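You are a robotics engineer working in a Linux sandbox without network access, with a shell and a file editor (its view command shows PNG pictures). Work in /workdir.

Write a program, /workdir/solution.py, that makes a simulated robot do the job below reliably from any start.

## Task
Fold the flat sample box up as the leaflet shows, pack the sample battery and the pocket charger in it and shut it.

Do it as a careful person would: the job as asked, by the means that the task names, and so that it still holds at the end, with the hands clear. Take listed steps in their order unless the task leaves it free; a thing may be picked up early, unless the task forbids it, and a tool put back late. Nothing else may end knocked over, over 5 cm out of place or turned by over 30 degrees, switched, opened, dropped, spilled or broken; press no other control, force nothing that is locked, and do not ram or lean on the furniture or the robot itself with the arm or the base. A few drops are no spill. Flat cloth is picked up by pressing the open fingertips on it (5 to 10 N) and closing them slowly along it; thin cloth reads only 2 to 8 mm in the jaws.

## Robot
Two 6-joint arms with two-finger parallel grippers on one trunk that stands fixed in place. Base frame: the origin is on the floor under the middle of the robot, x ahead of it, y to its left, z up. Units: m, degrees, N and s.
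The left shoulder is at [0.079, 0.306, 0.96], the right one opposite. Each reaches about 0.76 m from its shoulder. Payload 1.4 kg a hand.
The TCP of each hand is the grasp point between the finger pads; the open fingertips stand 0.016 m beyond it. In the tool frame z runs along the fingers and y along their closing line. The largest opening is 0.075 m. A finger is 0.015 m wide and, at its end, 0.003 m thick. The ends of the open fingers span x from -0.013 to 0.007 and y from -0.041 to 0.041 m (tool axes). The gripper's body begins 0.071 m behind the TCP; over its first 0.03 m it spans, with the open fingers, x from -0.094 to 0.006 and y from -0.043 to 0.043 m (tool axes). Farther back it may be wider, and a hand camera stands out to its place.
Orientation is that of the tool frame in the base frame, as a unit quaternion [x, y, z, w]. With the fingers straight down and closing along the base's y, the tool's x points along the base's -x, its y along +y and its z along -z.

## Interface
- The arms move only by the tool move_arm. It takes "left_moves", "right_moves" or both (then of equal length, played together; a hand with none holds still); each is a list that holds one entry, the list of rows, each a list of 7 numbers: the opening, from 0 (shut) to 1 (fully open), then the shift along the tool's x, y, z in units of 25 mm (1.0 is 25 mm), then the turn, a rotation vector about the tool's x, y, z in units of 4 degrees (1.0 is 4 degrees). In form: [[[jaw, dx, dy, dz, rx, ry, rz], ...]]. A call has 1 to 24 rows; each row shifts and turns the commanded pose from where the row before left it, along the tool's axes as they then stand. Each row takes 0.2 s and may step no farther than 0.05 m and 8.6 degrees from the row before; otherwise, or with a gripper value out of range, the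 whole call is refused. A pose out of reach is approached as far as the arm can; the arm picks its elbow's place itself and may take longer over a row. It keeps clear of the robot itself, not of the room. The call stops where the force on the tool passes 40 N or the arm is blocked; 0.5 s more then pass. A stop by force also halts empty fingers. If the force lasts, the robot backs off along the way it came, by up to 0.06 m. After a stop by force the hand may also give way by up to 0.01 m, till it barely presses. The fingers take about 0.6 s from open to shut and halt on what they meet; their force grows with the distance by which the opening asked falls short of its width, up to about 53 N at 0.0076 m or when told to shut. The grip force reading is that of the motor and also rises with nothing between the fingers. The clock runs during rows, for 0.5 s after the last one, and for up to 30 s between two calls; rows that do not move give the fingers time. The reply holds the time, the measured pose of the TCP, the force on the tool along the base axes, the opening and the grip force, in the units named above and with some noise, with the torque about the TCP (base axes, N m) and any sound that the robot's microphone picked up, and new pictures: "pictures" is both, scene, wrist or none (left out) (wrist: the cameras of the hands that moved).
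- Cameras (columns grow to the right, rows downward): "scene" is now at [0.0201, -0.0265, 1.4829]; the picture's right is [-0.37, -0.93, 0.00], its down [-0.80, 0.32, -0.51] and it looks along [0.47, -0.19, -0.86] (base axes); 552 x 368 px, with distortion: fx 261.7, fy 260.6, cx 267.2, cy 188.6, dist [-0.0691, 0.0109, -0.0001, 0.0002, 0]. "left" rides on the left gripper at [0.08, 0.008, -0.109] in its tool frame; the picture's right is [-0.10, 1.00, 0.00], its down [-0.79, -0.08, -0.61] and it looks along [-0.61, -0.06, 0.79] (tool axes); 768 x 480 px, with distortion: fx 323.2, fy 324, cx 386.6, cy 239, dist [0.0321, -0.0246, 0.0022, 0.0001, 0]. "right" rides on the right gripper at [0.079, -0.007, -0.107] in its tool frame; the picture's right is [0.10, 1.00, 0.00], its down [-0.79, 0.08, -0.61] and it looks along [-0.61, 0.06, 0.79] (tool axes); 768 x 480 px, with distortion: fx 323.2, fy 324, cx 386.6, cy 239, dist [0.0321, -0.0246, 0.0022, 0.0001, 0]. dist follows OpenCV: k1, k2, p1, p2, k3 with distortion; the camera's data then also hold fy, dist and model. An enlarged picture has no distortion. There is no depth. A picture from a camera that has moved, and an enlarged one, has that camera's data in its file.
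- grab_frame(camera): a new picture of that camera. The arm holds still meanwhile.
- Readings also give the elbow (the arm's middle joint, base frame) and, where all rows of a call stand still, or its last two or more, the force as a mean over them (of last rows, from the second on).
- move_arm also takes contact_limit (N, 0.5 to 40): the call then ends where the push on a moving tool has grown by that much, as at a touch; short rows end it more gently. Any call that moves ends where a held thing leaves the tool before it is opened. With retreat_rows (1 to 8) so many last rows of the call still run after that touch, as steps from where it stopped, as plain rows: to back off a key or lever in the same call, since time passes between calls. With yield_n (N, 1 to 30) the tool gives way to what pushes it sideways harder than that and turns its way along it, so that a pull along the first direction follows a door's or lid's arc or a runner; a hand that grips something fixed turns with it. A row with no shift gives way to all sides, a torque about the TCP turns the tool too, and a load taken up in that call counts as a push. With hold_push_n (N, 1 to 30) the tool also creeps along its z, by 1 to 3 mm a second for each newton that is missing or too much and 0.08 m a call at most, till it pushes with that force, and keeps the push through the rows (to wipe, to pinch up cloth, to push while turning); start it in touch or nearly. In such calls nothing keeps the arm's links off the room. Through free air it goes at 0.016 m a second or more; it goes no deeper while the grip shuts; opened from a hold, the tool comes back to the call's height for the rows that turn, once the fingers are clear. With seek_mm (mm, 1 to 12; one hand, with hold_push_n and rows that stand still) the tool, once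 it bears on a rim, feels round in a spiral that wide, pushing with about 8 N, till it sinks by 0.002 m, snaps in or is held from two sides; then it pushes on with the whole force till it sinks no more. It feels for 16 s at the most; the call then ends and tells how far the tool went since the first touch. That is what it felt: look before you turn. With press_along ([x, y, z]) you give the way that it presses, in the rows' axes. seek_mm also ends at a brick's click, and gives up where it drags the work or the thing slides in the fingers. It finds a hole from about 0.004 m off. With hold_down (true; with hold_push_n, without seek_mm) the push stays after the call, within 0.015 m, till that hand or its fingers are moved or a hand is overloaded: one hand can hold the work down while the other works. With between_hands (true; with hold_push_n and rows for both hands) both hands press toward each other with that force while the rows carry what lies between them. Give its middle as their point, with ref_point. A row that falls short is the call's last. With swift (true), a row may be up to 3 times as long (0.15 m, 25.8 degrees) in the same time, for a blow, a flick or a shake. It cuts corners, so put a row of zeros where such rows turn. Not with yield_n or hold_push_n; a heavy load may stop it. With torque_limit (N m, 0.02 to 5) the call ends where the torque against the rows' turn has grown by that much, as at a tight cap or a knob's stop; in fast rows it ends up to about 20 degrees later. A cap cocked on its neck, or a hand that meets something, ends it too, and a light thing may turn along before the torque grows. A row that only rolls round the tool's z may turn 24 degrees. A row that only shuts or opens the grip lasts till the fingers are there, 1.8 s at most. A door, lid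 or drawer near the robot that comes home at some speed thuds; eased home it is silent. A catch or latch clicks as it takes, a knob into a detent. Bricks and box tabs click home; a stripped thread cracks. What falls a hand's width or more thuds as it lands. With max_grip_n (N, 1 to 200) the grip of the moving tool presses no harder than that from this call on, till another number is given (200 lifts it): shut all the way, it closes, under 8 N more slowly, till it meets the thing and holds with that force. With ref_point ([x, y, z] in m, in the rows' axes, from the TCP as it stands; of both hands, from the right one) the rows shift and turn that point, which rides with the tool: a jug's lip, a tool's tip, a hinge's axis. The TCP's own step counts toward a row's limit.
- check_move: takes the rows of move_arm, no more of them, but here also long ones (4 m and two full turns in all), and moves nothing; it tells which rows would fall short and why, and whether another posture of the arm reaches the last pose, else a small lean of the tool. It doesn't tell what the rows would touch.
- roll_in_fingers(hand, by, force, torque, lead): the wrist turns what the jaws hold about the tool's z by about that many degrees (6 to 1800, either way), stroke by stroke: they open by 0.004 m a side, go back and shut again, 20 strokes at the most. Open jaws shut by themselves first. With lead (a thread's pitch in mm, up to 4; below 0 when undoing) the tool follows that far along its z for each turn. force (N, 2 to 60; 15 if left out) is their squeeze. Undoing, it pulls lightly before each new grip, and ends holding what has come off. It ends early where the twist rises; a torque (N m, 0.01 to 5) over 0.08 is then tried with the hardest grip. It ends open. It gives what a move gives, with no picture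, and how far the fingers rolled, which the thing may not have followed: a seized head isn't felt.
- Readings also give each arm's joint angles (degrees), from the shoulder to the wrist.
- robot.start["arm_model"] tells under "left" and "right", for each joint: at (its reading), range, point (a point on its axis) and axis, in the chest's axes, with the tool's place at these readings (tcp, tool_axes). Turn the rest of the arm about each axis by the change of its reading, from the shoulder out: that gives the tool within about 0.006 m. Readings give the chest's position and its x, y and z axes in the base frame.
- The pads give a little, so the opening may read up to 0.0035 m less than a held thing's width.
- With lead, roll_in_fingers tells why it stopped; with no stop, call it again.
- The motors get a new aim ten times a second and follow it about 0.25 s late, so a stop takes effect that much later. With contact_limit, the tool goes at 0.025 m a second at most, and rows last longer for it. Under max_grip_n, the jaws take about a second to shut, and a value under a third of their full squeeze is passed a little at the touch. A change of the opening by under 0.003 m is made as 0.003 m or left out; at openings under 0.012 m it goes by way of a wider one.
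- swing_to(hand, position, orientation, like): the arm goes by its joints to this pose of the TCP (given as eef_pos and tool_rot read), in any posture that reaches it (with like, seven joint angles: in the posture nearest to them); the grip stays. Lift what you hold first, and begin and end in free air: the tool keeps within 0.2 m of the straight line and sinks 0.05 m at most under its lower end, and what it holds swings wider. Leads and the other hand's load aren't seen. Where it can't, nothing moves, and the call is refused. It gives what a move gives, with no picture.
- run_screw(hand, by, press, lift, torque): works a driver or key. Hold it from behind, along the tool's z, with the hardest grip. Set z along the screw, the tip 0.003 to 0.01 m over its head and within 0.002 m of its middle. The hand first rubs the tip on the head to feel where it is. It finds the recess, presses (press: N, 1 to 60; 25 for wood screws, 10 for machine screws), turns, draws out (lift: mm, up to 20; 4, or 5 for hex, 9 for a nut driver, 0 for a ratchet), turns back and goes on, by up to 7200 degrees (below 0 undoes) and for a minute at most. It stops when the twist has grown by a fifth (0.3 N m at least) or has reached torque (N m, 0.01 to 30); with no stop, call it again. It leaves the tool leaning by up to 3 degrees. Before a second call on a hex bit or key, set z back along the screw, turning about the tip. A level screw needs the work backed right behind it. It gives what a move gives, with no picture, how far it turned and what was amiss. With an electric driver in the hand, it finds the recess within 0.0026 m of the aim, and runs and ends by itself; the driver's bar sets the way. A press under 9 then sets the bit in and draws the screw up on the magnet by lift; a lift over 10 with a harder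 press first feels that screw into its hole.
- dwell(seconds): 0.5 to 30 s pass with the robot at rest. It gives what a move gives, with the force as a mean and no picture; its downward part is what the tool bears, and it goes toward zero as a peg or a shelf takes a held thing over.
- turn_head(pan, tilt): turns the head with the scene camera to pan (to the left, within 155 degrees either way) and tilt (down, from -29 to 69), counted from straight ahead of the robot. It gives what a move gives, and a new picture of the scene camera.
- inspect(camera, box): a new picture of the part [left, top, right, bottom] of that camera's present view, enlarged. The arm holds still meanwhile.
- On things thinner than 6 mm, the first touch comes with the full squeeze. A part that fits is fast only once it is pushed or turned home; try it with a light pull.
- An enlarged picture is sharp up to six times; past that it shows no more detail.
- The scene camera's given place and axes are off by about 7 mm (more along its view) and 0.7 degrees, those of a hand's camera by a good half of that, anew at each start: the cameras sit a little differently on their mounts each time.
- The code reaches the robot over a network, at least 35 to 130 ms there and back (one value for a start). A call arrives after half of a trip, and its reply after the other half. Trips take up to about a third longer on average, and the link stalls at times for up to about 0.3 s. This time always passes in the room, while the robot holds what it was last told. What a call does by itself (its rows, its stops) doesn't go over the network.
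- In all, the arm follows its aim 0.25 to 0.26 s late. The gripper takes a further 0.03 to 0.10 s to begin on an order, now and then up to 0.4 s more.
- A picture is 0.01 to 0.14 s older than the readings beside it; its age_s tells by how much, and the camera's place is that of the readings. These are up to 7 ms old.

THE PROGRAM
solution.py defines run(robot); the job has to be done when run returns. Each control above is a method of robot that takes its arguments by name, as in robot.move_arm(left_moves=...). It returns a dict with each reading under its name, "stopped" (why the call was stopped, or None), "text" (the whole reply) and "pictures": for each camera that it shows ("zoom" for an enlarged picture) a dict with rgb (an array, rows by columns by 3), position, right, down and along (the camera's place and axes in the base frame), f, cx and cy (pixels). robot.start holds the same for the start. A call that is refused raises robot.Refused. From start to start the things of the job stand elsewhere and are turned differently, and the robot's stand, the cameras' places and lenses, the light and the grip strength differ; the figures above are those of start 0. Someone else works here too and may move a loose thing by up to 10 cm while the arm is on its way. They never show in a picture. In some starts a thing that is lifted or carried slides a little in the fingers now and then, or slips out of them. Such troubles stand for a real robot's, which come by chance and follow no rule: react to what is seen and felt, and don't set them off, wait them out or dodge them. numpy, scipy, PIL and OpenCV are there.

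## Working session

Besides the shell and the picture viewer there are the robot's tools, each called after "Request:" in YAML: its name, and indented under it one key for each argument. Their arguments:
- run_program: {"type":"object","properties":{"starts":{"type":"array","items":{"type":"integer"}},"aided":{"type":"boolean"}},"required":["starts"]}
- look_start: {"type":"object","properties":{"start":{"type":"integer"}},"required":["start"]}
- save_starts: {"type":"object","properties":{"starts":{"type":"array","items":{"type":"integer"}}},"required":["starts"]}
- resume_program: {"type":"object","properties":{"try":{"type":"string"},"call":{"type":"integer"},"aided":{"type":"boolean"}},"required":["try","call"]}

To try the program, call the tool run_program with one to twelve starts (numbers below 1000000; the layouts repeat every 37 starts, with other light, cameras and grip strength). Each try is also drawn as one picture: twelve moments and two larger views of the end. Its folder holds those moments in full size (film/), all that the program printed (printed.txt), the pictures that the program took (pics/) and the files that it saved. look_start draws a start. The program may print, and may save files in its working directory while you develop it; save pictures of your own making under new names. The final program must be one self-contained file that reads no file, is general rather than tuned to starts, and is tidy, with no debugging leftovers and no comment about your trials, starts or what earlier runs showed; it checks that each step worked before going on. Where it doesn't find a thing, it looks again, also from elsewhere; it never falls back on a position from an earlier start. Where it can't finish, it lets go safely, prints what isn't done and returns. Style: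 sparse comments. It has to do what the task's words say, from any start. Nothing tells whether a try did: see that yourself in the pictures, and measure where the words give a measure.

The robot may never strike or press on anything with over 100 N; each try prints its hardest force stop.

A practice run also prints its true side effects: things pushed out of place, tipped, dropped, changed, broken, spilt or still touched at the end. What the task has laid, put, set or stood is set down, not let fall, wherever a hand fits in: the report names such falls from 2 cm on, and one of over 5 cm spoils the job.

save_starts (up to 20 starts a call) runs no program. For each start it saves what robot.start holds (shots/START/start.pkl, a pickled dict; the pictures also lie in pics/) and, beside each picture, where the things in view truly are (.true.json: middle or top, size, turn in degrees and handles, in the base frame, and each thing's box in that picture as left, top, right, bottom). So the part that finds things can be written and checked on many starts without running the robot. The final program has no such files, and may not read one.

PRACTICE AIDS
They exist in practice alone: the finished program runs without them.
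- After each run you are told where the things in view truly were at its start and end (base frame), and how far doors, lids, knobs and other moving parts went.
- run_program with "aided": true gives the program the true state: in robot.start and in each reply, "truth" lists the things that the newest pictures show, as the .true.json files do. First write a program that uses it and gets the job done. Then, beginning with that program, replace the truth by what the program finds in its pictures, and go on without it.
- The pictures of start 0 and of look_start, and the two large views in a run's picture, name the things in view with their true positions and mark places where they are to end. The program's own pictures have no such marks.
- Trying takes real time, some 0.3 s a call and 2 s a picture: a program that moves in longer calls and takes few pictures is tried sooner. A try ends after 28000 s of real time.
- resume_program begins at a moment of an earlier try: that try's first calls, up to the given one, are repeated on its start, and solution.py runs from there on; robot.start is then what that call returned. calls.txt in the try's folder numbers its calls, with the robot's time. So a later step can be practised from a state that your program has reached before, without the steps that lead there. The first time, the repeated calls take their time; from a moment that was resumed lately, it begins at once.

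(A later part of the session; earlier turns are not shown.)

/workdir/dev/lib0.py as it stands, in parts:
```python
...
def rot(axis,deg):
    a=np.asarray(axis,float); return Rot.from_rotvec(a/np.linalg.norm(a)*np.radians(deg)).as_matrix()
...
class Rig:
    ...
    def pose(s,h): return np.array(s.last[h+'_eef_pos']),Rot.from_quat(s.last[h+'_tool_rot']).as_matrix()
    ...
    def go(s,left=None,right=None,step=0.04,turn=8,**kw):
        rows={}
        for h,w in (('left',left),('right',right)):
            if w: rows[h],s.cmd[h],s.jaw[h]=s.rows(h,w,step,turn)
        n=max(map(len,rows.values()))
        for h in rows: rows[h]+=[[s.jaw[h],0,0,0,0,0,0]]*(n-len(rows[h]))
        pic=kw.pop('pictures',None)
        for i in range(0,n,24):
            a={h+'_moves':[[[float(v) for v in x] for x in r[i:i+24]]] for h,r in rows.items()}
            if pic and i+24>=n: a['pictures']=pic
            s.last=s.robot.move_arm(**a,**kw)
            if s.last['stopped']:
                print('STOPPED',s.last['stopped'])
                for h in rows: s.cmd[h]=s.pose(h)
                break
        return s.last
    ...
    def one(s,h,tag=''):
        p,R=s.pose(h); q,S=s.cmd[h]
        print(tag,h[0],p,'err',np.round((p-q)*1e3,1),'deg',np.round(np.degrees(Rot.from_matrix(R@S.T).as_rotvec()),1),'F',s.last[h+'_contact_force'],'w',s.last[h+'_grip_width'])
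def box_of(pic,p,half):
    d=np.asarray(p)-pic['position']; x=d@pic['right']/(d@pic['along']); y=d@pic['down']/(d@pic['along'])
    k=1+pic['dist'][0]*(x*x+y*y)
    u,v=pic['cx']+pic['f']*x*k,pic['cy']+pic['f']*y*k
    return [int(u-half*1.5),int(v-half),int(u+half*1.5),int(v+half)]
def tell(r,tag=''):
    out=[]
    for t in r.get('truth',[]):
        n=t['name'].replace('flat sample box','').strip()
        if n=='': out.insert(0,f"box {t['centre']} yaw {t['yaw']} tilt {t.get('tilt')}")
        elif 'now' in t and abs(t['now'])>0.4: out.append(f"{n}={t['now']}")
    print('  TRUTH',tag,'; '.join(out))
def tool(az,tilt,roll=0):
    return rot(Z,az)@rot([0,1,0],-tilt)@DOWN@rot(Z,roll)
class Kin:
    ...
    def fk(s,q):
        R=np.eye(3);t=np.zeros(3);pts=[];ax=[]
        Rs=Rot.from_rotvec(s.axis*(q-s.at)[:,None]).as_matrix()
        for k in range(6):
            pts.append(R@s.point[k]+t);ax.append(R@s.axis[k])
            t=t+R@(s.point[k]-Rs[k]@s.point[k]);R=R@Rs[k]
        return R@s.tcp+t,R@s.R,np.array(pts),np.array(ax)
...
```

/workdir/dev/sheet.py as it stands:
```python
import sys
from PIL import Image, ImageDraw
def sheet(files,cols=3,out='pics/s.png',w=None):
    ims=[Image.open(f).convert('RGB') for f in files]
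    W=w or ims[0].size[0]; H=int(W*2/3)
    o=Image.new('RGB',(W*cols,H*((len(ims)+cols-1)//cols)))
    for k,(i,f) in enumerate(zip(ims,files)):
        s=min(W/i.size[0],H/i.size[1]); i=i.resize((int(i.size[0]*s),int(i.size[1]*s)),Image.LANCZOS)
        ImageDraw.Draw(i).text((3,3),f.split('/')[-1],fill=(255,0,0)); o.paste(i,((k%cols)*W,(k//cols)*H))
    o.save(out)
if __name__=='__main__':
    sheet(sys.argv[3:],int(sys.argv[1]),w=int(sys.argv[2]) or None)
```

View /workdir/pics/s.png

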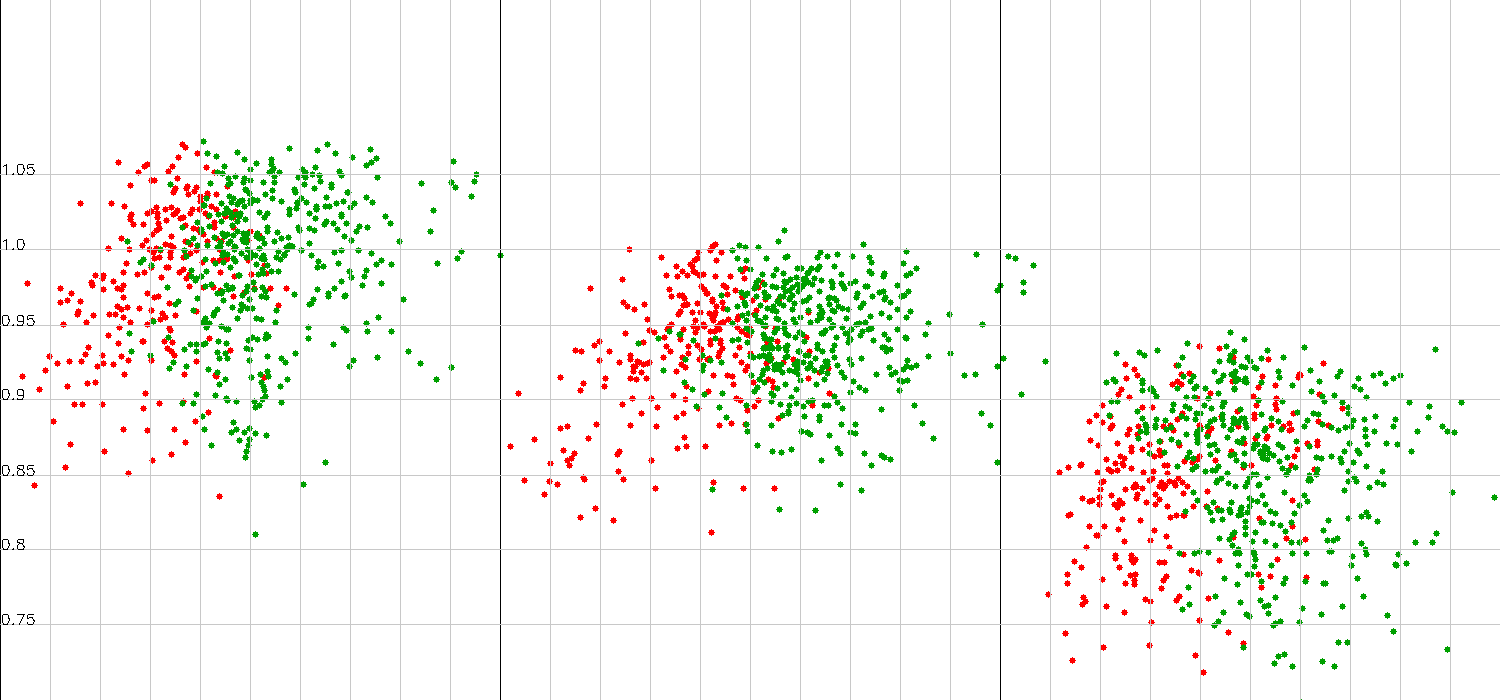

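```bash
cd /workdir; cat > dev/an2.py <<'E'
import pickle,re,collections,glob,sys
sys.path.insert(0,'dev'); from lib0 import *
from scipy.optimize import minimize
D=pickle.load(open('runs/007_start11/probe1.pkl','rb'))
k=Kin(pickle.load(open('shots/11/start.pkl','rb')),'right')
X=[];Y=[];Q=[];T=[]
for p,R,q,t in D:
    if 'fall short' in t and "robot's body" not in t: continue
    a,S,pts,ax=k.fk(q)
    X.append([pts[3],pts[4],pts[5],(pts[4]+pts[3])/2,pts[3]*0.7+pts[2]*0.3,p+R@[-0.044,0,-0.12],p+R@[-0.044,0,-0.08],p+R@[0.08,0,-0.11],p,pts[4]-ax[4]*0.04,pts[4]-ax[4]*0.08]);Y.append("robot's body" in t);Q.append(q);T.append(t)
X=np.array(X);Y=np.array(Y);Q=np.array(Q)
def clear(v):
    dx=X[...,0]-v[0];dz=np.maximum(X[...,2]-v[1],v[2]-X[...,2])
    d=np.hypot(np.maximum(dx,0),np.maximum(dz,0))+np.minimum(np.maximum(dx,dz),0)
    d=d-v[3:14]
    b=np.hypot(np.hypot(X[...,0]-0.06,X[...,1]+0.3),np.maximum(np.maximum(X[...,2]-0.97,0.9-X[...,2]),0))-v[3:14]-v[14]
    return np.c_[d,b]
def loss(v,s):
    c=-s*np.log(np.exp(-clear(v)/s).sum(1))
    return np.logaddexp(0,np.where(Y,c,-c)/s).mean()
v=np.r_[0.15,0.9,0.87,np.full(11,0.05),0.04]
for s in (0.01,0.005,0.002): v=minimize(loss,v,args=(s,),method='BFGS').x
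c=clear(v);print(v,((c.min(1)<0)!=Y).sum(),np.bincount(c.argmin(1)[Y]))
for i in np.where((c.min(1)<0)!=Y)[0][:25]: print(Y[i],round(c[i].min(),3),c[i].argmin(),np.degrees(Q[i]).round(),X[i,8],T[i][75:115])
E
python3 dev/an2.py
```

```text
[ 0.2244  0.9129  0.2168 -0.0251 -0.9308 -0.1593 -0.0211 -0.2655 -0.3372  0.0043 -0.0433 -0.2436  0.0002 -0.1151 -0.2907] 30 [  5   0   0   3   0   0 132  93   0  11]
False -0.012 6 [ 65.  13. 155. -16. 128. -59.] [ 0.2881 -0.1238  0.8212] 
False -0.005 7 [  7.  12. 153.  12.  86.  32.] [ 0.2279 -0.2451  0.7561] 
True 0.001 7 [ 54.  33. 122.  27.  82.  94.] [ 0.1954 -0.0046  0.751 ] ody; short by 0.032 m and 0.0 degrees; n
False -0.01 6 [ 75.  37. 114.  25. 140. -16.] [ 0.2754 -0.0224  0.8157] 
True 0.009 6 [ 60.  31. 113.  19.  73. -10.] [0.2142 0.0469 0.7883] ody; short by 0.013 m and 0.0 degrees; n
False -0.005 6 [ 46.  -4. 144.  38.  86. -99.] [ 0.2364 -0.166   0.8299] 
True 0.002 7 [ 50.  39. 115.   4.  70.  39.] [0.257  0.06   0.7575] ody; short by 0.003 m and 0.0 degrees; n
False -0.004 6 [  66.   36.  117.    7.   95. -106.] [0.2842 0.0746 0.7628] 
True 0.003 7 [ 60.  25. 138. -24. 106.  98.] [0.2768 0.067  0.8027] ody; short by 0.004 m and 0.0 degrees; n
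True 0.0 6 [ 10. -17. 163.  19.  93.  58.] [ 0.222  -0.2429  0.8026] ody; short by 0.02 m and 0.0 degrees; no
False -0.001 6 [  45.    9.  140.   34.   91. -108.] [ 0.2659 -0.161   0.805 ] 
True 0.008 6 [68. 54. 73. 50. 91.  8.] [0.2173 0.101  0.7732] ody; short by 0.022 m and 0.0 degrees; n
True 0.023 6 [ 40.  26. 140. -18.  28. -22.] [0.2056 0.0066 0.811 ] ody; short by 0.012 m and 0.0 degrees; n
False -0.0 3 [ 72.  62.  88.  11. 148. -32.] [0.3427 0.0659 0.7516] 
True 0.002 7 [ 54.  50. 113. -32.  30.  27.] [0.1857 0.1397 0.7948] ody; short by 0.041 m and 0.0 degrees; n
True 0.001 6 [  7.  -1. 158.  22.  98.  27.] [ 0.1908 -0.287   0.7802] ody; short by 0.072 m and 0.0 degrees; n
True 0.001 6 [ 64.  32. 114.  25.  93. -97.] [0.2795 0.0273 0.7809] ody; short by 0.005 m and 0.0 degrees; n
False -0.015 6 [ 77.  40. 105.  11. 134. -22.] [0.2751 0.0764 0.8094] 
True 0.001 9 [ 73.  65.  57.  61. 146. 106.] [0.3134 0.1498 0.7894] ody; short by 0.017 m and 0.0 degrees; n
True 0.002 7 [ 61.  36. 120.  23. 141.  15.] [ 0.3078 -0.1097  0.7855] ody; short by 0.01 m and 0.0 degrees; no
False -0.031 6 [ 77.  25. 130.  18. 142.  -1.] [ 0.2516 -0.0657  0.826 ] 
True 0.003 6 [68. 45. 83. 52. 93. 39.] [0.1982 0.0807 0.8006] ody; short by 0.012 m and 0.0 degrees; n
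False -0.005 7 [ 67.  50.  85.  44. 100.  17.] [0.234  0.0605 0.7618] 
True 0.001 3 [ 62.  46. 156. -81. 146.   5.] [ 0.3218 -0.1022  0.7704] ody; short by 0.028 m and 0.0 degrees; n
False -0.004 7 [ 51.  11. 149.  -0. 111. -11.] [ 0.2664 -0.154   0.7794] 
```

```bash
cd /workdir; cat > dev/an2.py <<'E'
import pickle,re,collections,glob,sys
sys.path.insert(0,'dev'); from lib0 import *
from scipy.optimize import minimize
D=pickle.load(open('runs/007_start11/probe1.pkl','rb'))
k=Kin(pickle.load(open('shots/11/start.pkl','rb')),'right')
X=[];Y=[];Q=[];T=[]
for p,R,q,t in D:
    if 'fall short' in t and "robot's body" not in t: continue
    a,S,pts,ax=k.fk(q)
    X.append([pts[3],pts[4],pts[5],(pts[4]+pts[3])/2,pts[3]*0.7+pts[2]*0.3,p+R@[-0.044,0,-0.12],p+R@[-0.083,0.03,-0.085],p+R@[-0.083,-0.03,-0.085],p+R@[-0.005,0.03,-0.085],p+R@[-0.005,-0.03,-0.085],p+R@[0.08,0,-0.11],p,pts[4]-ax[4]*0.04]);Y.append("robot's body" in t);Q.append(q);T.append(t)
X=np.array(X);Y=np.array(Y);Q=np.array(Q);n=X.shape[1]
def clear(v):
    dx=X[...,0]-v[0];dz=np.maximum(X[...,2]-v[1],v[2]-X[...,2])
    d=np.hypot(np.maximum(dx,0),np.maximum(dz,0))+np.minimum(np.maximum(dx,dz),0)
    return d-v[3:]
def loss(v,s):
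    c=-s*np.log(np.exp(-clear(v)/s).sum(1))
    return np.logaddexp(0,np.where(Y,c,-c)/s).mean()
for z0 in (0.5,0.85):
    v=np.r_[0.16,0.9,z0,np.full(n,0.04)]
    for s in (0.006,0.003,0.0015): v=minimize(loss,v,args=(s,),method='L-BFGS-B',bounds=[(0.1,0.2),(0.85,0.95),(0,0.9)]+[(0.01,0.12)]*n).x
    c=clear(v);print(v,((c.min(1)<0)!=Y).sum(),np.bincount(c.argmin(1)[Y]))
    print(np.sort(c.min(1)[(c.min(1)<0)!=Y]))
E
python3 dev/an2.py
```

```text
[0.166  0.8674 0.5    0.0346 0.01   0.0193 0.035  0.0356 0.01   0.0201 0.0205 0.0286 0.0234 0.01   0.0259 0.0478] 34 [ 5  0  2  6  0  0 53  4 53 13 91  9  8]
[-0.0263 -0.0129 -0.0113 -0.0084 -0.0056 -0.005  -0.0046 -0.004  -0.0039 -0.0031 -0.0026 -0.0026 -0.0024 -0.0017 -0.0016 -0.0014 -0.0003 -0.0002  0.      0.0003  0.001   0.0022  0.0024  0.0031
  0.0032  0.0034  0.004   0.0068  0.0076  0.008   0.0134  0.0135  0.0137  0.0153]
[0.166  0.8674 0.7174 0.0347 0.01   0.0193 0.035  0.0402 0.01   0.0201 0.0205 0.0286 0.0234 0.01   0.0259 0.0478] 34 [ 5  0  4  6  0  0 50  5 57 13 86  9  9]
[-0.0263 -0.0129 -0.0113 -0.0084 -0.0056 -0.005  -0.0046 -0.004  -0.0039 -0.0031 -0.0026 -0.0026 -0.0024 -0.0017 -0.0016 -0.0014 -0.0003 -0.0002  0.      0.0003  0.001   0.0022  0.0024  0.0031
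  0.0032  0.0034  0.004   0.0068  0.0076  0.008   0.0134  0.0135  0.0137  0.0153]
```

```bash
cd /workdir
python3 - <<'E'
s=open('/workdir/dev/lib0.py').read()
s=s.replace("""            if s.last['stopped']:""","""            for h in rows:
                for k in s.last:
                    if k.startswith(h+' hand'): print('SHORT',k,s.last[k]); s.cmd[h]=s.pose(h)
            if s.last['stopped']:""")
s+='''
def frame(z,x):
    z=np.asarray(z,float)/np.linalg.norm(z); y=np.cross(z,x); y/=np.linalg.norm(y)
    return np.c_[np.cross(y,z),y,z]
def sc(a): return np.sin(np.radians(a)),np.cos(np.radians(a))
'''
open('/workdir/dev/lib0.py','w').write(s)
E
cat > dev/e3.py <<'E'
def run(robot):
    g=Rig(robot)
    r=robot.turn_head(pan=0,tilt=60); scn=r['pictures']['scene']
    def snap(tag,p=[0.42,-0.06,0.78],half=55):
        r=robot.inspect(camera='scene',box=box_of(scn,p,half)); tell(r,tag)
    O=np.array([0.477,-0.061,0.74]);Bx=rot(Z,-6.3)
    def P(x,y,z,R): return O+Bx@[x,y,z]-R@[-0.003,0,0.016]
    def tip(h):
        p,S=g.pose(h); return Bx.T@(p+S@[-0.003,0,0.016]-O)
    L=tool(-70,35)
    g.go(left=[(P(0,0.04,0.06,L),L,0)],right=[([0.35,-0.25,0.88],tool(30,10),0)],max_grip_n=10)
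    g.go(left=[(P(0,0.04,0.02,L),L,0)])
    g.go(left=[(P(0,0.04,-0.005,L),L,0)],step=0.008); g.one('left')
    s,c=sc(30)
    R=Bx@frame([s,0.15,-c],[0,-1,0])
    g.go(right=[(P(-0.16,-0.03,0.05,R),R)]);g.one('right')
    g.go(right=[(P(-0.16,-0.03,0.0,R),R)],step=0.008);g.one('right');print(tip('right'))
    z0=tip('right')[2]
    snap('down')
    for x in (-0.15,-0.145,-0.14,-0.135,-0.13):
        g.go(right=[(P(x,-0.03,z0-0.005,R),R)]); g.one('right','x %.3f'%x);print(tip('right'))
    snap('edge')
    for a in (10,20,40,60,90):
        rr=0.13-0.0865
        g.go(right=[(P(-0.0865-rr*np.cos(np.radians(a)),-0.03,z0+rr*np.sin(np.radians(a)),R),R)],step=0.005); g.one('right','a %d'%a)
        snap('a%d'%a)
E
cat dev/lib0.py dev/e3.py > solution.py
```

```text
(no output)
```

Request:
run_program:
  starts: [11]
  aided: true

```text
start 11: the program ran to its end; ended at 22 s after 23 calls; force stops 0; side effects: sb box is still touched; sb box left side is still touched; picture: runs/008_start11/film.png
truly, at the start (base frame, m): flat sample box middle [0.477, -0.061, 0.741], turned -6.0 degrees; sample battery middle [0.59, 0.262, 0.748], turned 86.0 degrees; flat sample box inside top [0.477, -0.059, 0.743], turned -6.0 degrees; pocket charger middle [0.574, -0.478, 0.749], turned 84.0 degrees; flat sample box left front ear middle [0.352, -0.142, 0.741], turned to -0.0 degrees (shut 90.0, open 0.0); flat sample box inner wall middle [0.461, -0.22, 0.741], turned to -0.0 degrees (shut 90.0, open 0.0); flat sample box wall top middle [0.464, -0.189, 0.741], turned to -0.0 degrees (shut 90.0, open 0.0); flat sample box front wall middle [0.467, -0.156, 0.741], turned to -0.0 degrees (shut 90.0, open 0.0); flat sample box left side middle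 [0.361, -0.05, 0.741], turned to -0.0 degrees (shut 90.0, open 0.0); flat sample box right front ear middle [0.582, -0.165, 0.741], turned to -0.0 degrees (shut 90.0, open 0.0); flat sample box left back ear middle [0.371, 0.043, 0.741], turned to 0.0 degrees (shut 90.0, open 0.0); flat sample box back wall middle [0.486, 0.034, 0.741], turned to -0.0 degrees (shut 90.0, open 0.0); flat sample box right side middle [0.592, -0.073, 0.741], turned to -0.0 degrees (shut 90.0, open 0.0); flat sample box lid flap middle [0.504, 0.21, 0.741], turned to -0.0 degrees (shut 90.0, open 0.0); flat sample box left lid wing middle [0.393, 0.138, 0.741], turned to 0.0 degrees (shut 90.0, open 0.0); flat sample box right back ear middle [0.601, 0.02, 0.741], turned to 0.0 degrees (shut 90.0, open 0.0)
truly, at the end (base frame, m): flat sample box middle [0.511, -0.064, 0.75], turned 3.0 degrees; sample battery middle [0.59, 0.262, 0.748], turned 86.0 degrees; flat sample box inside top [0.511, -0.062, 0.751], turned 3.0 degrees; flat sample box back wall middle [0.506, 0.031, 0.743], turned to 5.4 degrees (shut 90.0, open 0.0); flat sample box left front ear middle [0.4, -0.161, 0.765], turned to 0.0 degrees (shut 90.0, open 0.0); flat sample box left side middle [0.396, -0.069, 0.757], turned to 8.7 degrees (shut 90.0, open 0.0); flat sample box left back ear middle [0.391, 0.023, 0.749], turned to 1.4 degrees (shut 90.0, open 0.0); flat sample box right back ear middle [0.622, 0.033, 0.742], turned to 5.3 degrees (shut 90.0, open 0.0); flat sample box lid middle [0.502, 0.122, 0.744], turned to 0.1 degrees (shut 90.0, open 0.0); flat sample box right side middle [0.626, -0.059, 0.748], turned to 1.1 degrees (shut 90.0, open 0.0); flat sample box front wall middle [0.515, -0.159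, 0.759], turned to -0.0 degrees (shut 90.0, open 0.0); flat sample box left lid wing middle [0.399, 0.12, 0.746], turned to 0.0 degrees (shut 90.0, open 0.0); flat sample box wall top middle [0.517, -0.192, 0.762], turned to 0.0 degrees (shut 90.0, open 0.0); flat sample box right lid wing middle [0.605, 0.13, 0.742], turned to 1.1 degrees (shut 90.0, open 0.0); flat sample box inner wall middle [0.518, -0.223, 0.765], turned to 0.0 degrees (shut 90.0, open 0.0); flat sample box right front ear middle [0.63, -0.151, 0.756], turned to 0.0 degrees (shut 90.0, open 0.0)
truly, parts that move: flat sample box left front ear turns from 90 (shut) to 0 (open) degrees: -0 at the start, -0 to -0 on the way, 0 at the end; flat sample box inner wall turns from 90 (shut) to 0 (open) degrees: -0 at the start, -0 to -0 on the way, 0 at the end; flat sample box wall top turns from 90 (shut) to 0 (open) degrees: -0 at the start, -0 to -0 on the way, 0 at the end; flat sample box front wall turns from 90 (shut) to 0 (open) degrees: -0 at the start, -0 to -0 on the way, -0 at the end; flat sample box left side turns from 90 (shut) to 0 (open) degrees: -0 at the start, -0 to 8.7 on the way, 8.7 at the end; flat sample box right front ear turns from 90 (shut) to 0 (open) degrees: -0 at the start, -0 to -0 on the way, 0 at the end; flat sample box left back ear turns from 90 (shut) to 0 (open) degrees: 0 at the start, 0 to 1.7 on the way, 1.4 at the end; flat sample box back wall turns from 90 (shut) to 0 (open) degrees: -0 at the start, -0 to 5.4 on the way, 5.4 at the end
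 l [ 0.4834 -0.0127  0.7639] err [ 6.  -2.4 17.5] deg [-0.8 -1.   0.1] F [-3.3, 2.4, 5.5] w 0.0
 r [ 0.3058 -0.076   0.803 ] err [-0.6  1.7 -0.3] deg [ 0.4 -0.1 -0.3] F [-0.8, -3.5, 2.4] w 0.0
 r [ 0.3064 -0.0761  0.7535] err [-0.   1.6  0.2] deg [ 0.3 -0.3 -0.1] F [-0.2, 0.4, 1.6] w 0.0
[-0.1602 -0.0283  0.0002]
  TRUTH down box [0.48, -0.063, 0.741] yaw -6.0 tilt 0
x -0.150 r [ 0.3145 -0.0816  0.7475] err [-1.9 -2.8 -1.1] deg [-0.3 -0.1 -0.1] F [-0.6, -0.4, 2.0] w 0.0
[-0.1515 -0.033  -0.0058]
x -0.145 r [ 0.3205 -0.0812  0.7482] err [-0.9 -1.8 -0.4] deg [-0.1 -0.2 -0.1] F [-2.0, -2.2, 1.6] w 0.0
[-0.1456 -0.0319 -0.0051]
x -0.140 r [ 0.3223 -0.0823  0.7481] err [-4.  -2.4 -0.5] deg [-0.3  0.3  0. ] F [-3.0, -1.2, 1.0] w 0.0
[-0.1438 -0.0329 -0.0053]
x -0.135 r [ 0.3269 -0.0848  0.7469] err [-4.4 -4.3 -1.7] deg [-0.3  0.4 -0. ] F [-3.3, -2.2, 1.4] w 0.0
[-0.139  -0.0349 -0.0065]
x -0.130 r [ 0.3308 -0.0852  0.7465] err [-5.5 -4.2 -2.1] deg [-0.8  0.7 -0. ] F [-2.6, -1.8, 0.1] w 0.0
[-0.1351 -0.035  -0.007 ]
  TRUTH edge box [0.488, -0.063, 0.742] yaw -4.0 tilt 0
a 10 r [ 0.331  -0.0858  0.7544] err [-5.9 -4.7 -6.7] deg [-1.1  1.  -0. ] F [-0.5, -0.3, -3.8] w 0.0
  TRUTH a10 box [0.489, -0.063, 0.742] yaw -4.0 tilt 0; left side=3.4
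a 20 r [ 0.3315 -0.0872  0.7627] err [-7.4 -5.9 -5.7] deg [-1.1  1.2  0.1] F [1.5, 2.6, -5.7] w 0.0
  TRUTH a20 box [0.49, -0.064, 0.743] yaw -3.0 tilt 1; back wall=1.0; left side=4.0; left back ear=0.7; right back ear=1.0
a 40 r [ 0.3357 -0.0909  0.7728] err [-10.7  -8.8  -8.7] deg [-1.7  2.1  0. ] F [-0.9, -0.3, -3.1] w 0.0
  TRUTH a40 box [0.493, -0.065, 0.745] yaw -2.0 tilt 3; back wall=2.9; left side=6.2; left back ear=1.7; right back ear=2.8
a 60 r [ 0.343  -0.097   0.7779] err [-14.9 -13.6 -13.3] deg [-2.5  3.3 -0.1] F [-1.4, -0.3, -5.0] w 0.0
  TRUTH a60 box [0.498, -0.067, 0.747] yaw -1.0 tilt 4; back wall=4.0; left side=6.3; left back ear=1.4; right back ear=4.0; right side=0.6; right lid wing=0.7
a 90 r [ 0.3602 -0.1033  0.7847] err [-19.3 -17.5 -12.4] deg [-3.3  4.2 -0.3] F [-5.0, -4.0, 0.1] w 0.0
  TRUTH a90 box [0.511, -0.064, 0.75] yaw 3.0 tilt 6; back wall=5.4; left side=8.7; left back ear=1.4; right back ear=5.3; right side=1.1; right lid wing=1.1
```

```bash
cd /workdir; python3 dev/sheet.py 2 0 $(ls runs/008_start11/pics/*_zoom.png | sed -n '1p;2p;5p;7p')
```

```text
(no output)
```

View /workdir/pics/s.png

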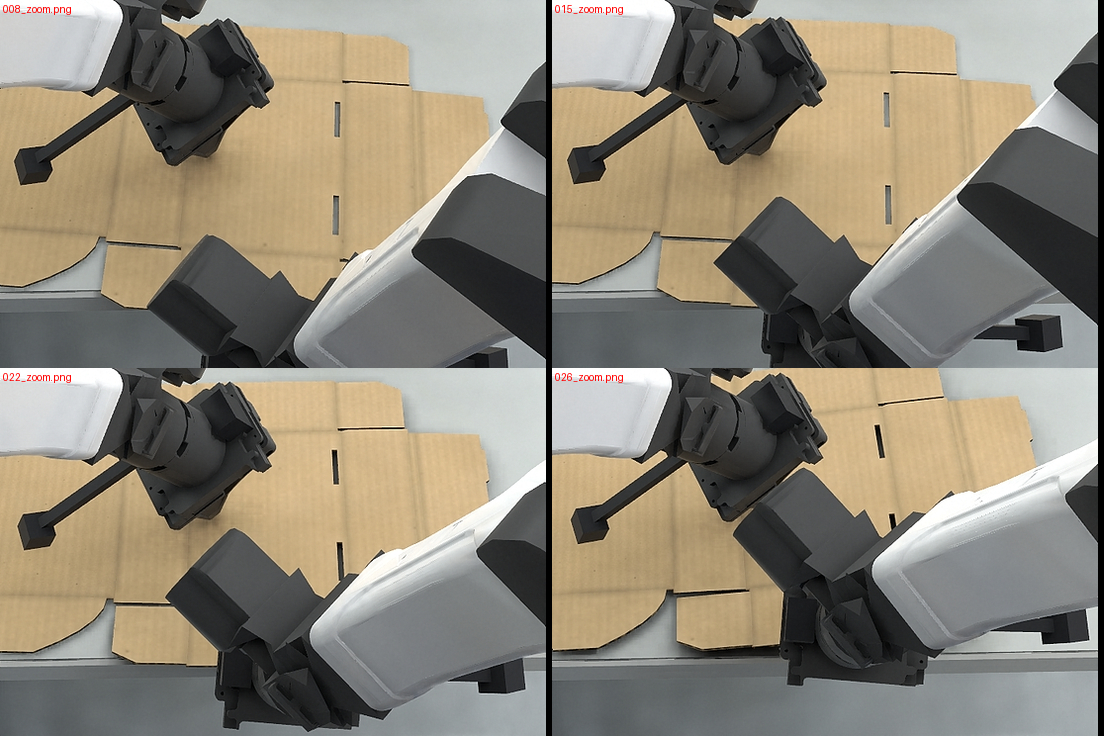

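```bash
cd /workdir; cat > dev/e3.py <<'E'
def run(robot):
    g=Rig(robot)
    r=robot.turn_head(pan=0,tilt=60); scn=r['pictures']['scene']
    def snap(tag,p=[0.42,-0.06,0.78],half=55):
        r=robot.inspect(camera='scene',box=box_of(scn,p,half)); tell(r,tag)
    O=np.array([0.477,-0.061,0.74]);Bx=rot(Z,-6.3)
    def P(x,y,z,R): return O+Bx@[x,y,z]-R@[-0.003,0,0.016]
    def tip(h):
        p,S=g.pose(h); return Bx.T@(p+S@[-0.003,0,0.016]-O)
    L=Bx@frame([-0.1,-0.6,-0.8],[-1,0.3,0])
    L=tool(-85,40,0)
    g.go(left=[(P(-0.04,0.01,0.06,L),L,0)],right=[([0.35,-0.25,0.88],tool(30,10),0)],max_grip_n=10)
    g.go(left=[(P(-0.04,0.01,0.02,L),L,0)])
    g.go(left=[(P(-0.04,0.018,-0.02,L),L,0)],step=0.008); g.one('left')
    s,c=sc(25)
    R=Bx@frame([s,0.45,-c],[0,-1,0])
    g.go(right=[(P(-0.16,-0.03,0.05,R),R)]);g.one('right')
    g.go(right=[(P(-0.16,-0.03,-0.003,R),R)],step=0.008);g.one('right');print(tip('right'))
    g.go(right=[(P(-0.135,-0.03,-0.003,R),R)],step=0.005); g.one('right');print(tip('right'))
    snap('edge')
    def arc(a,rr): return (P(-0.0865-rr*np.cos(np.radians(a)),-0.03,-0.003+rr*np.sin(np.radians(a)),R),R)
    for a in (10,20,30,45,60,75,90,110):
        g.go(right=[arc(a,0.049)],step=0.005); g.one('right','a %d'%a);print(tip('right'))
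        snap('a%d'%a)
    g.go(right=[arc(a,0.049) for a in (90,70,50)]+[arc(50,0.09)],step=0.01)
    snap('rel')
    robot.dwell(seconds=10);snap('rel10')
E
cat dev/lib0.py dev/e3.py > solution.py
```

```text
(no output)
```

Request:
run_program:
  starts: [11]
  aided: true

```text
start 11: the program ran to its end; ended at 35 s after 28 calls; force stops 0; side effects: sb box is still touched; picture: runs/009_start11/film.png
truly, at the start (base frame, m): flat sample box middle [0.477, -0.061, 0.741], turned -6.0 degrees; sample battery middle [0.59, 0.262, 0.748], turned 86.0 degrees; flat sample box inside top [0.477, -0.059, 0.743], turned -6.0 degrees; pocket charger middle [0.574, -0.478, 0.749], turned 84.0 degrees; flat sample box left front ear middle [0.352, -0.142, 0.741], turned to -0.0 degrees (shut 90.0, open 0.0); flat sample box inner wall middle [0.461, -0.22, 0.741], turned to -0.0 degrees (shut 90.0, open 0.0); flat sample box wall top middle [0.464, -0.189, 0.741], turned to -0.0 degrees (shut 90.0, open 0.0); flat sample box front wall middle [0.467, -0.156, 0.741], turned to -0.0 degrees (shut 90.0, open 0.0); flat sample box left side middle [0.361, -0.05, 0.741], turned to -0.0 degrees (shut 90.0, open 0.0); flat sample box right front ear middle [0.582, -0.165, 0.741], turned to -0.0 degrees (shut 90.0, open 0.0); flat sample box left back ear middle [0.371, 0.043, 0.741], turned to 0.0 degrees (shut 90.0, open 0.0); flat sample box back wall middle [0.486, 0.034, 0.741], turned to -0.0 degrees (shut 90.0, open 0.0); flat sample box right side middle [0.592, -0.073, 0.741], turned to -0.0 degrees (shut 90.0, open 0.0); flat sample box lid flap middle [0.504, 0.21, 0.741], turned to -0.0 degrees (shut 90.0, open 0.0); flat sample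 box left lid wing middle [0.393, 0.138, 0.741], turned to 0.0 degrees (shut 90.0, open 0.0); flat sample box right back ear middle [0.601, 0.02, 0.741], turned to 0.0 degrees (shut 90.0, open 0.0)
truly, at the end (base frame, m): flat sample box middle [0.491, -0.07, 0.741], turned -4.0 degrees; sample battery middle [0.59, 0.262, 0.748], turned 86.0 degrees; flat sample box inside top [0.491, -0.069, 0.743], turned -4.0 degrees; pocket charger middle [0.574, -0.478, 0.749], turned 84.0 degrees; flat sample box back wall middle [0.497, 0.025, 0.741], turned to 0.0 degrees (shut 90.0, open 0.0); flat sample box left side middle [0.375, -0.063, 0.742], turned to 0.8 degrees (shut 90.0, open 0.0); flat sample box left front ear middle [0.37, -0.155, 0.742], turned to 0.0 degrees (shut 90.0, open 0.0); flat sample box left back ear middle [0.381, 0.029, 0.742], turned to 0.0 degrees (shut 90.0, open 0.0); flat sample box front wall middle [0.485, -0.166, 0.742], turned to -0.0 degrees (shut 90.0, open 0.0); flat sample box right side middle [0.606, -0.077, 0.742], turned to 0.0 degrees (shut 90.0, open 0.0); flat sample box wall top middle [0.483, -0.198, 0.742], turned to -0.0 degrees (shut 90.0, open 0.0); flat sample box lid middle [0.502, 0.116, 0.741], turned to -0.0 degrees (shut 90.0, open 0.0); flat sample box right back ear middle [0.612, 0.015, 0.742], turned to 0.0 degrees (shut 90.0, open 0.0); flat sample box left lid wing middle [0.399, 0.125, 0.742], turned to 0.0 degrees (shut 90.0, open 0.0); flat sample box inner wall middle [0.481, -0.23, 0.742], turned to -0.0 degrees (shut 90.0, open 0.0); flat sample box right front ear middle [0.6, -0.17, 0.742], turned to 0.0 degrees (shut 90.0, open 0.0)
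truly, parts that move: flat sample box left front ear turns from 90 (shut) to 0 (open) degrees: -0 at the start, -0 to -0 on the way, 0 at the end; flat sample box inner wall turns from 90 (shut) to 0 (open) degrees: -0 at the start, -0 to -0 on the way, -0 at the end; flat sample box wall top turns from 90 (shut) to 0 (open) degrees: -0 at the start, -0 to -0 on the way, -0 at the end; flat sample box front wall turns from 90 (shut) to 0 (open) degrees: -0 at the start, -0 to -0 on the way, -0 at the end; flat sample box left side turns from 90 (shut) to 0 (open) degrees: -0 at the start, -0 to 5.8 on the way, 0.8 at the end; flat sample box right front ear turns from 90 (shut) to 0 (open) degrees: -0 at the start, -0 to -0 on the way, 0 at the end; flat sample box left back ear turns from 90 (shut) to 0 (open) degrees: 0 at the start, 0 to 0 on the way, 0 at the end; flat sample box back wall turns from 90 (shut) to 0 (open) degrees: -0 at the start, -0 to -0 on the way, 0 at the end
 l [ 0.4491 -0.0385  0.7641] err [ 11.  -12.3  33.8] deg [-3.4 -1.8 -0.3] F [-3.5, 2.4, 11.3] w 0.0
 r [ 0.3093 -0.0814  0.802 ] err [ 1.3  0.5 -0.1] deg [ 0.2  0.  -0.5] F [-4.2, -4.3, 3.4] w 0.0
 r [ 0.3091 -0.0798  0.7489] err [ 1.1  2.1 -0.2] deg [ 0.1 -0.1 -0.1] F [-2.4, -2.3, 5.9] w 0.0
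[-0.1591 -0.0278 -0.0032]
 r [ 0.3294 -0.0856  0.7493] err [-3.5 -1.   0.2] deg [-0.1  0.3 -0. ] F [-2.6, -1.2, 1.4] w 0.0
[-0.1384 -0.0314 -0.0028]
  TRUTH edge box [0.485, -0.069, 0.741] yaw -5.0 tilt 0
a 10 r [ 0.3294 -0.0864  0.7531] err [-3.7 -1.7 -4.5] deg [-0.4  0.8 -0. ] F [-1.0, 0.9, -3.2] w 0.0
[-0.1384 -0.0322  0.0008]
  TRUTH a10 box [0.485, -0.069, 0.741] yaw -5.0 tilt 0; left side=0.6
a 20 r [ 0.3292 -0.0875  0.7604] err [-6.1 -2.6 -5.5] deg [-0.6  1.1  0. ] F [-0.6, 0.0, -3.2] w 0.0
[-0.1386 -0.0334  0.0081]
  TRUTH a20 box [0.485, -0.069, 0.741] yaw -5.0 tilt 0; left side=2.2
a 30 r [ 0.3304 -0.0897  0.7657] err [-8.5 -4.4 -7.9] deg [-1.   1.7  0. ] F [-0.8, 0.7, -2.6] w 0.0
[-0.1373 -0.0356  0.0133]
  TRUTH a30 box [0.486, -0.069, 0.741] yaw -5.0 tilt 0; left side=3.6
a 45 r [ 0.3339 -0.0926  0.7726] err [-12.8  -6.4 -11.2] deg [-1.7  2.7 -0. ] F [-1.3, 0.2, -5.6] w 0.0
[-0.1337 -0.0382  0.02  ]
  TRUTH a45 box [0.489, -0.07, 0.741] yaw -4.0 tilt 0; left side=5.6
a 60 r [ 0.3543 -0.0871  0.7881] err [-2.4  0.2 -3.4] deg [-0.3  0.6  0.1] F [-1.0, -0.7, -6.2] w 0.0
[-0.1136 -0.0302  0.0359]
  TRUTH a60 box [0.491, -0.07, 0.741] yaw -4.0 tilt 0; left side=0.8
a 75 r [ 0.3666 -0.0902  0.7945] err [-1.9 -1.6 -1.9] deg [-0.3  0.1 -0.2] F [-1.7, -0.3, -3.5] w 0.0
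[-0.1009 -0.0319  0.0423]
  TRUTH a75 box [0.491, -0.07, 0.741] yaw -4.0 tilt 0; left side=0.8
a 90 r [ 0.3817 -0.0909  0.7992] err [ 0.6 -0.9  1.1] deg [-0.  -0.4 -0.3] F [-1.9, -1.2, 0.1] w 0.0
[-0.0857 -0.0309  0.0471]
  TRUTH a90 box [0.491, -0.07, 0.741] yaw -4.0 tilt 0; left side=0.8
a 110 r [ 0.3977 -0.0927  0.7953] err [-0.1 -0.9  0.1] deg [-0.  -0.2 -0.3] F [-6.3, -3.7, 2.0] w 0.0
[-0.0696 -0.0309  0.0432]
  TRUTH a110 box [0.491, -0.07, 0.741] yaw -4.0 tilt 0; left side=0.8
  TRUTH rel box [0.491, -0.07, 0.741] yaw -4.0 tilt 0; left side=0.8
  TRUTH rel10 box [0.491, -0.07, 0.741] yaw -4.0 tilt 0; left side=0.8
```

```bash
cd /workdir; cat > dev/rect.py <<'E'
import pickle,numpy as np,cv2
def project(pic,P):
    d=np.asarray(P,float)-pic['position']; z=d@pic['along']; x=d@pic['right']/z; y=d@pic['down']/z
    k1,k2,p1,p2,k3=pic.get('dist',[0]*5); r=x*x+y*y; k=1+k1*r+k2*r*r+k3*r**3
    return np.stack([pic['cx']+pic['f']*(x*k+2*p1*x*y+p2*(r+2*x*x)),pic['cy']+pic.get('fy',pic['f'])*(y*k+p1*(r+2*y*y)+2*p2*x*y)],-1)
if __name__=='__main__':
    T=[]
    for k in range(20):
        pic=pickle.load(open(f'shots/{k}/start.pkl','rb'))['pictures']['scene']
        X,Y=np.meshgrid(np.arange(0.9,0.1,-0.003),np.arange(0.6,-0.6,-0.003),indexing='ij')
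        uv=project(pic,np.stack([X,Y,0*X+0.74],-1)).astype(np.float32)
        im=cv2.remap(pic['rgb'],uv[...,0],uv[...,1],cv2.INTER_LINEAR)[...,::-1].copy()
        for x in (0.2,0.3,0.4,0.5,0.6,0.7,0.8):
            v=int((0.9-x)/0.003); im[v,::6]=(0,0,255); cv2.putText(im,str(x),(0,v),0,0.35,(0,0,255))
        im[::6,200]=(0,0,255);cv2.putText(im,str(k),(360,20),0,0.7,(255,0,0),2)
        T.append(im)
    cv2.imwrite('pics/s.png',np.vstack([np.hstack(T[i:i+5]) for i in range(0,20,5)]))
E
python3 dev/rect.py
```

```text
(no output)
```

View /workdir/pics/s.png

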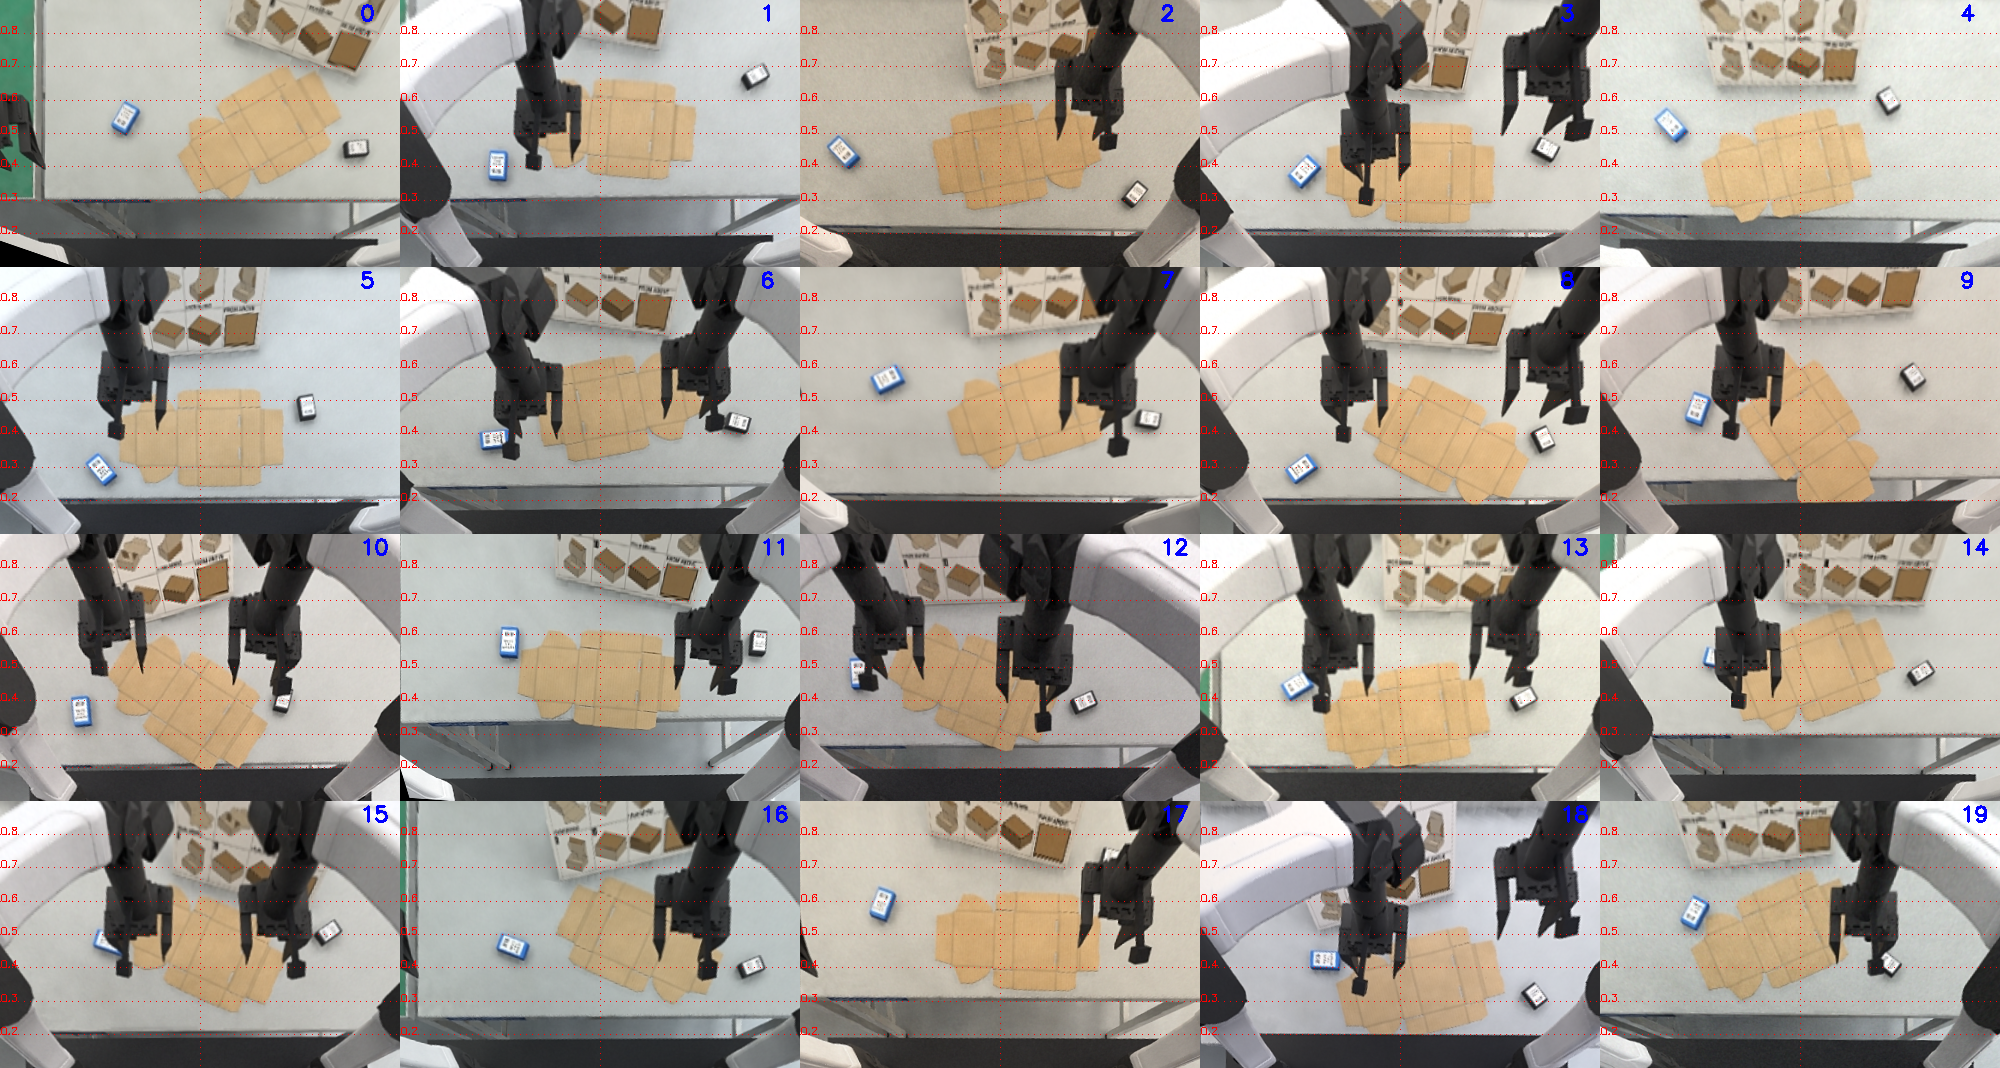

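```bash
cd /workdir
cat > dev/e3.py <<'E'
def run(robot):
    g=Rig(robot)
    r=robot.turn_head(pan=0,tilt=60); scn=r['pictures']['scene']
    def snap(tag,p=[0.42,-0.06,0.78],half=55):
        r=robot.inspect(camera='scene',box=box_of(scn,p,half)); tell(r,tag)
    O=np.array([0.477,-0.061,0.74]);Bx=rot(Z,-6.3)
    def P(x,y,z,R): return O+Bx@[x,y,z]-R@[-0.003,0,0.016]
    def tip(h):
        p,S=g.pose(h); return Bx.T@(p+S@[-0.003,0,0.016]-O)
    L=tool(-85,30,0)
    g.go(left=[(P(-0.04,0.01,0.06,L),L,0)],right=[([0.35,-0.25,0.88],tool(30,10),0)],max_grip_n=10)
    g.go(left=[(P(-0.04,0.01,0.02,L),L,0)])
    g.go(left=[(P(-0.04,0.018,-0.015,L),L,0)],step=0.008); g.one('left')
    g.go(left=[(P(-0.09,0.025,-0.015,L),L,0)],step=0.008); g.one('left');snap('dragged')
    s,c=sc(35)
    R=Bx@frame([s,0.45,-c],[0,-1,0])
    O=O+Bx@[-0.025,0,0]
    g.go(right=[(P(-0.165,-0.03,0.05,R),R)]);g.one('right')
    g.go(right=[(P(-0.165,-0.03,-0.02,R),R)],step=0.008);g.one('right');print(tip('right'))
    g.go(right=[(P(-0.128,-0.03,-0.02,R),R)],step=0.005); g.one('right');print(tip('right'))
    snap('edge')
    def arc(a,rr): return (P(-0.0865-rr*np.cos(np.radians(a)),-0.03,-0.003+rr*np.sin(np.radians(a)),R),R)
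    for a in (0,15,30,45,60,30,0,60,90,120,140,90,60,30):
        g.go(right=[arc(a,0.042)],step=0.005); r=robot.dwell(seconds=0.5); g.last=r; g.one('right','a %d'%a);print(tip('right'),r['right_torque'])
        snap('a%d'%a)
    g.go(right=[arc(30,0.09)],step=0.01)
    snap('rel')
    robot.dwell(seconds=10);snap('rel10')
E
cat dev/lib0.py dev/e3.py > solution.py
```

```text
(no output)
```

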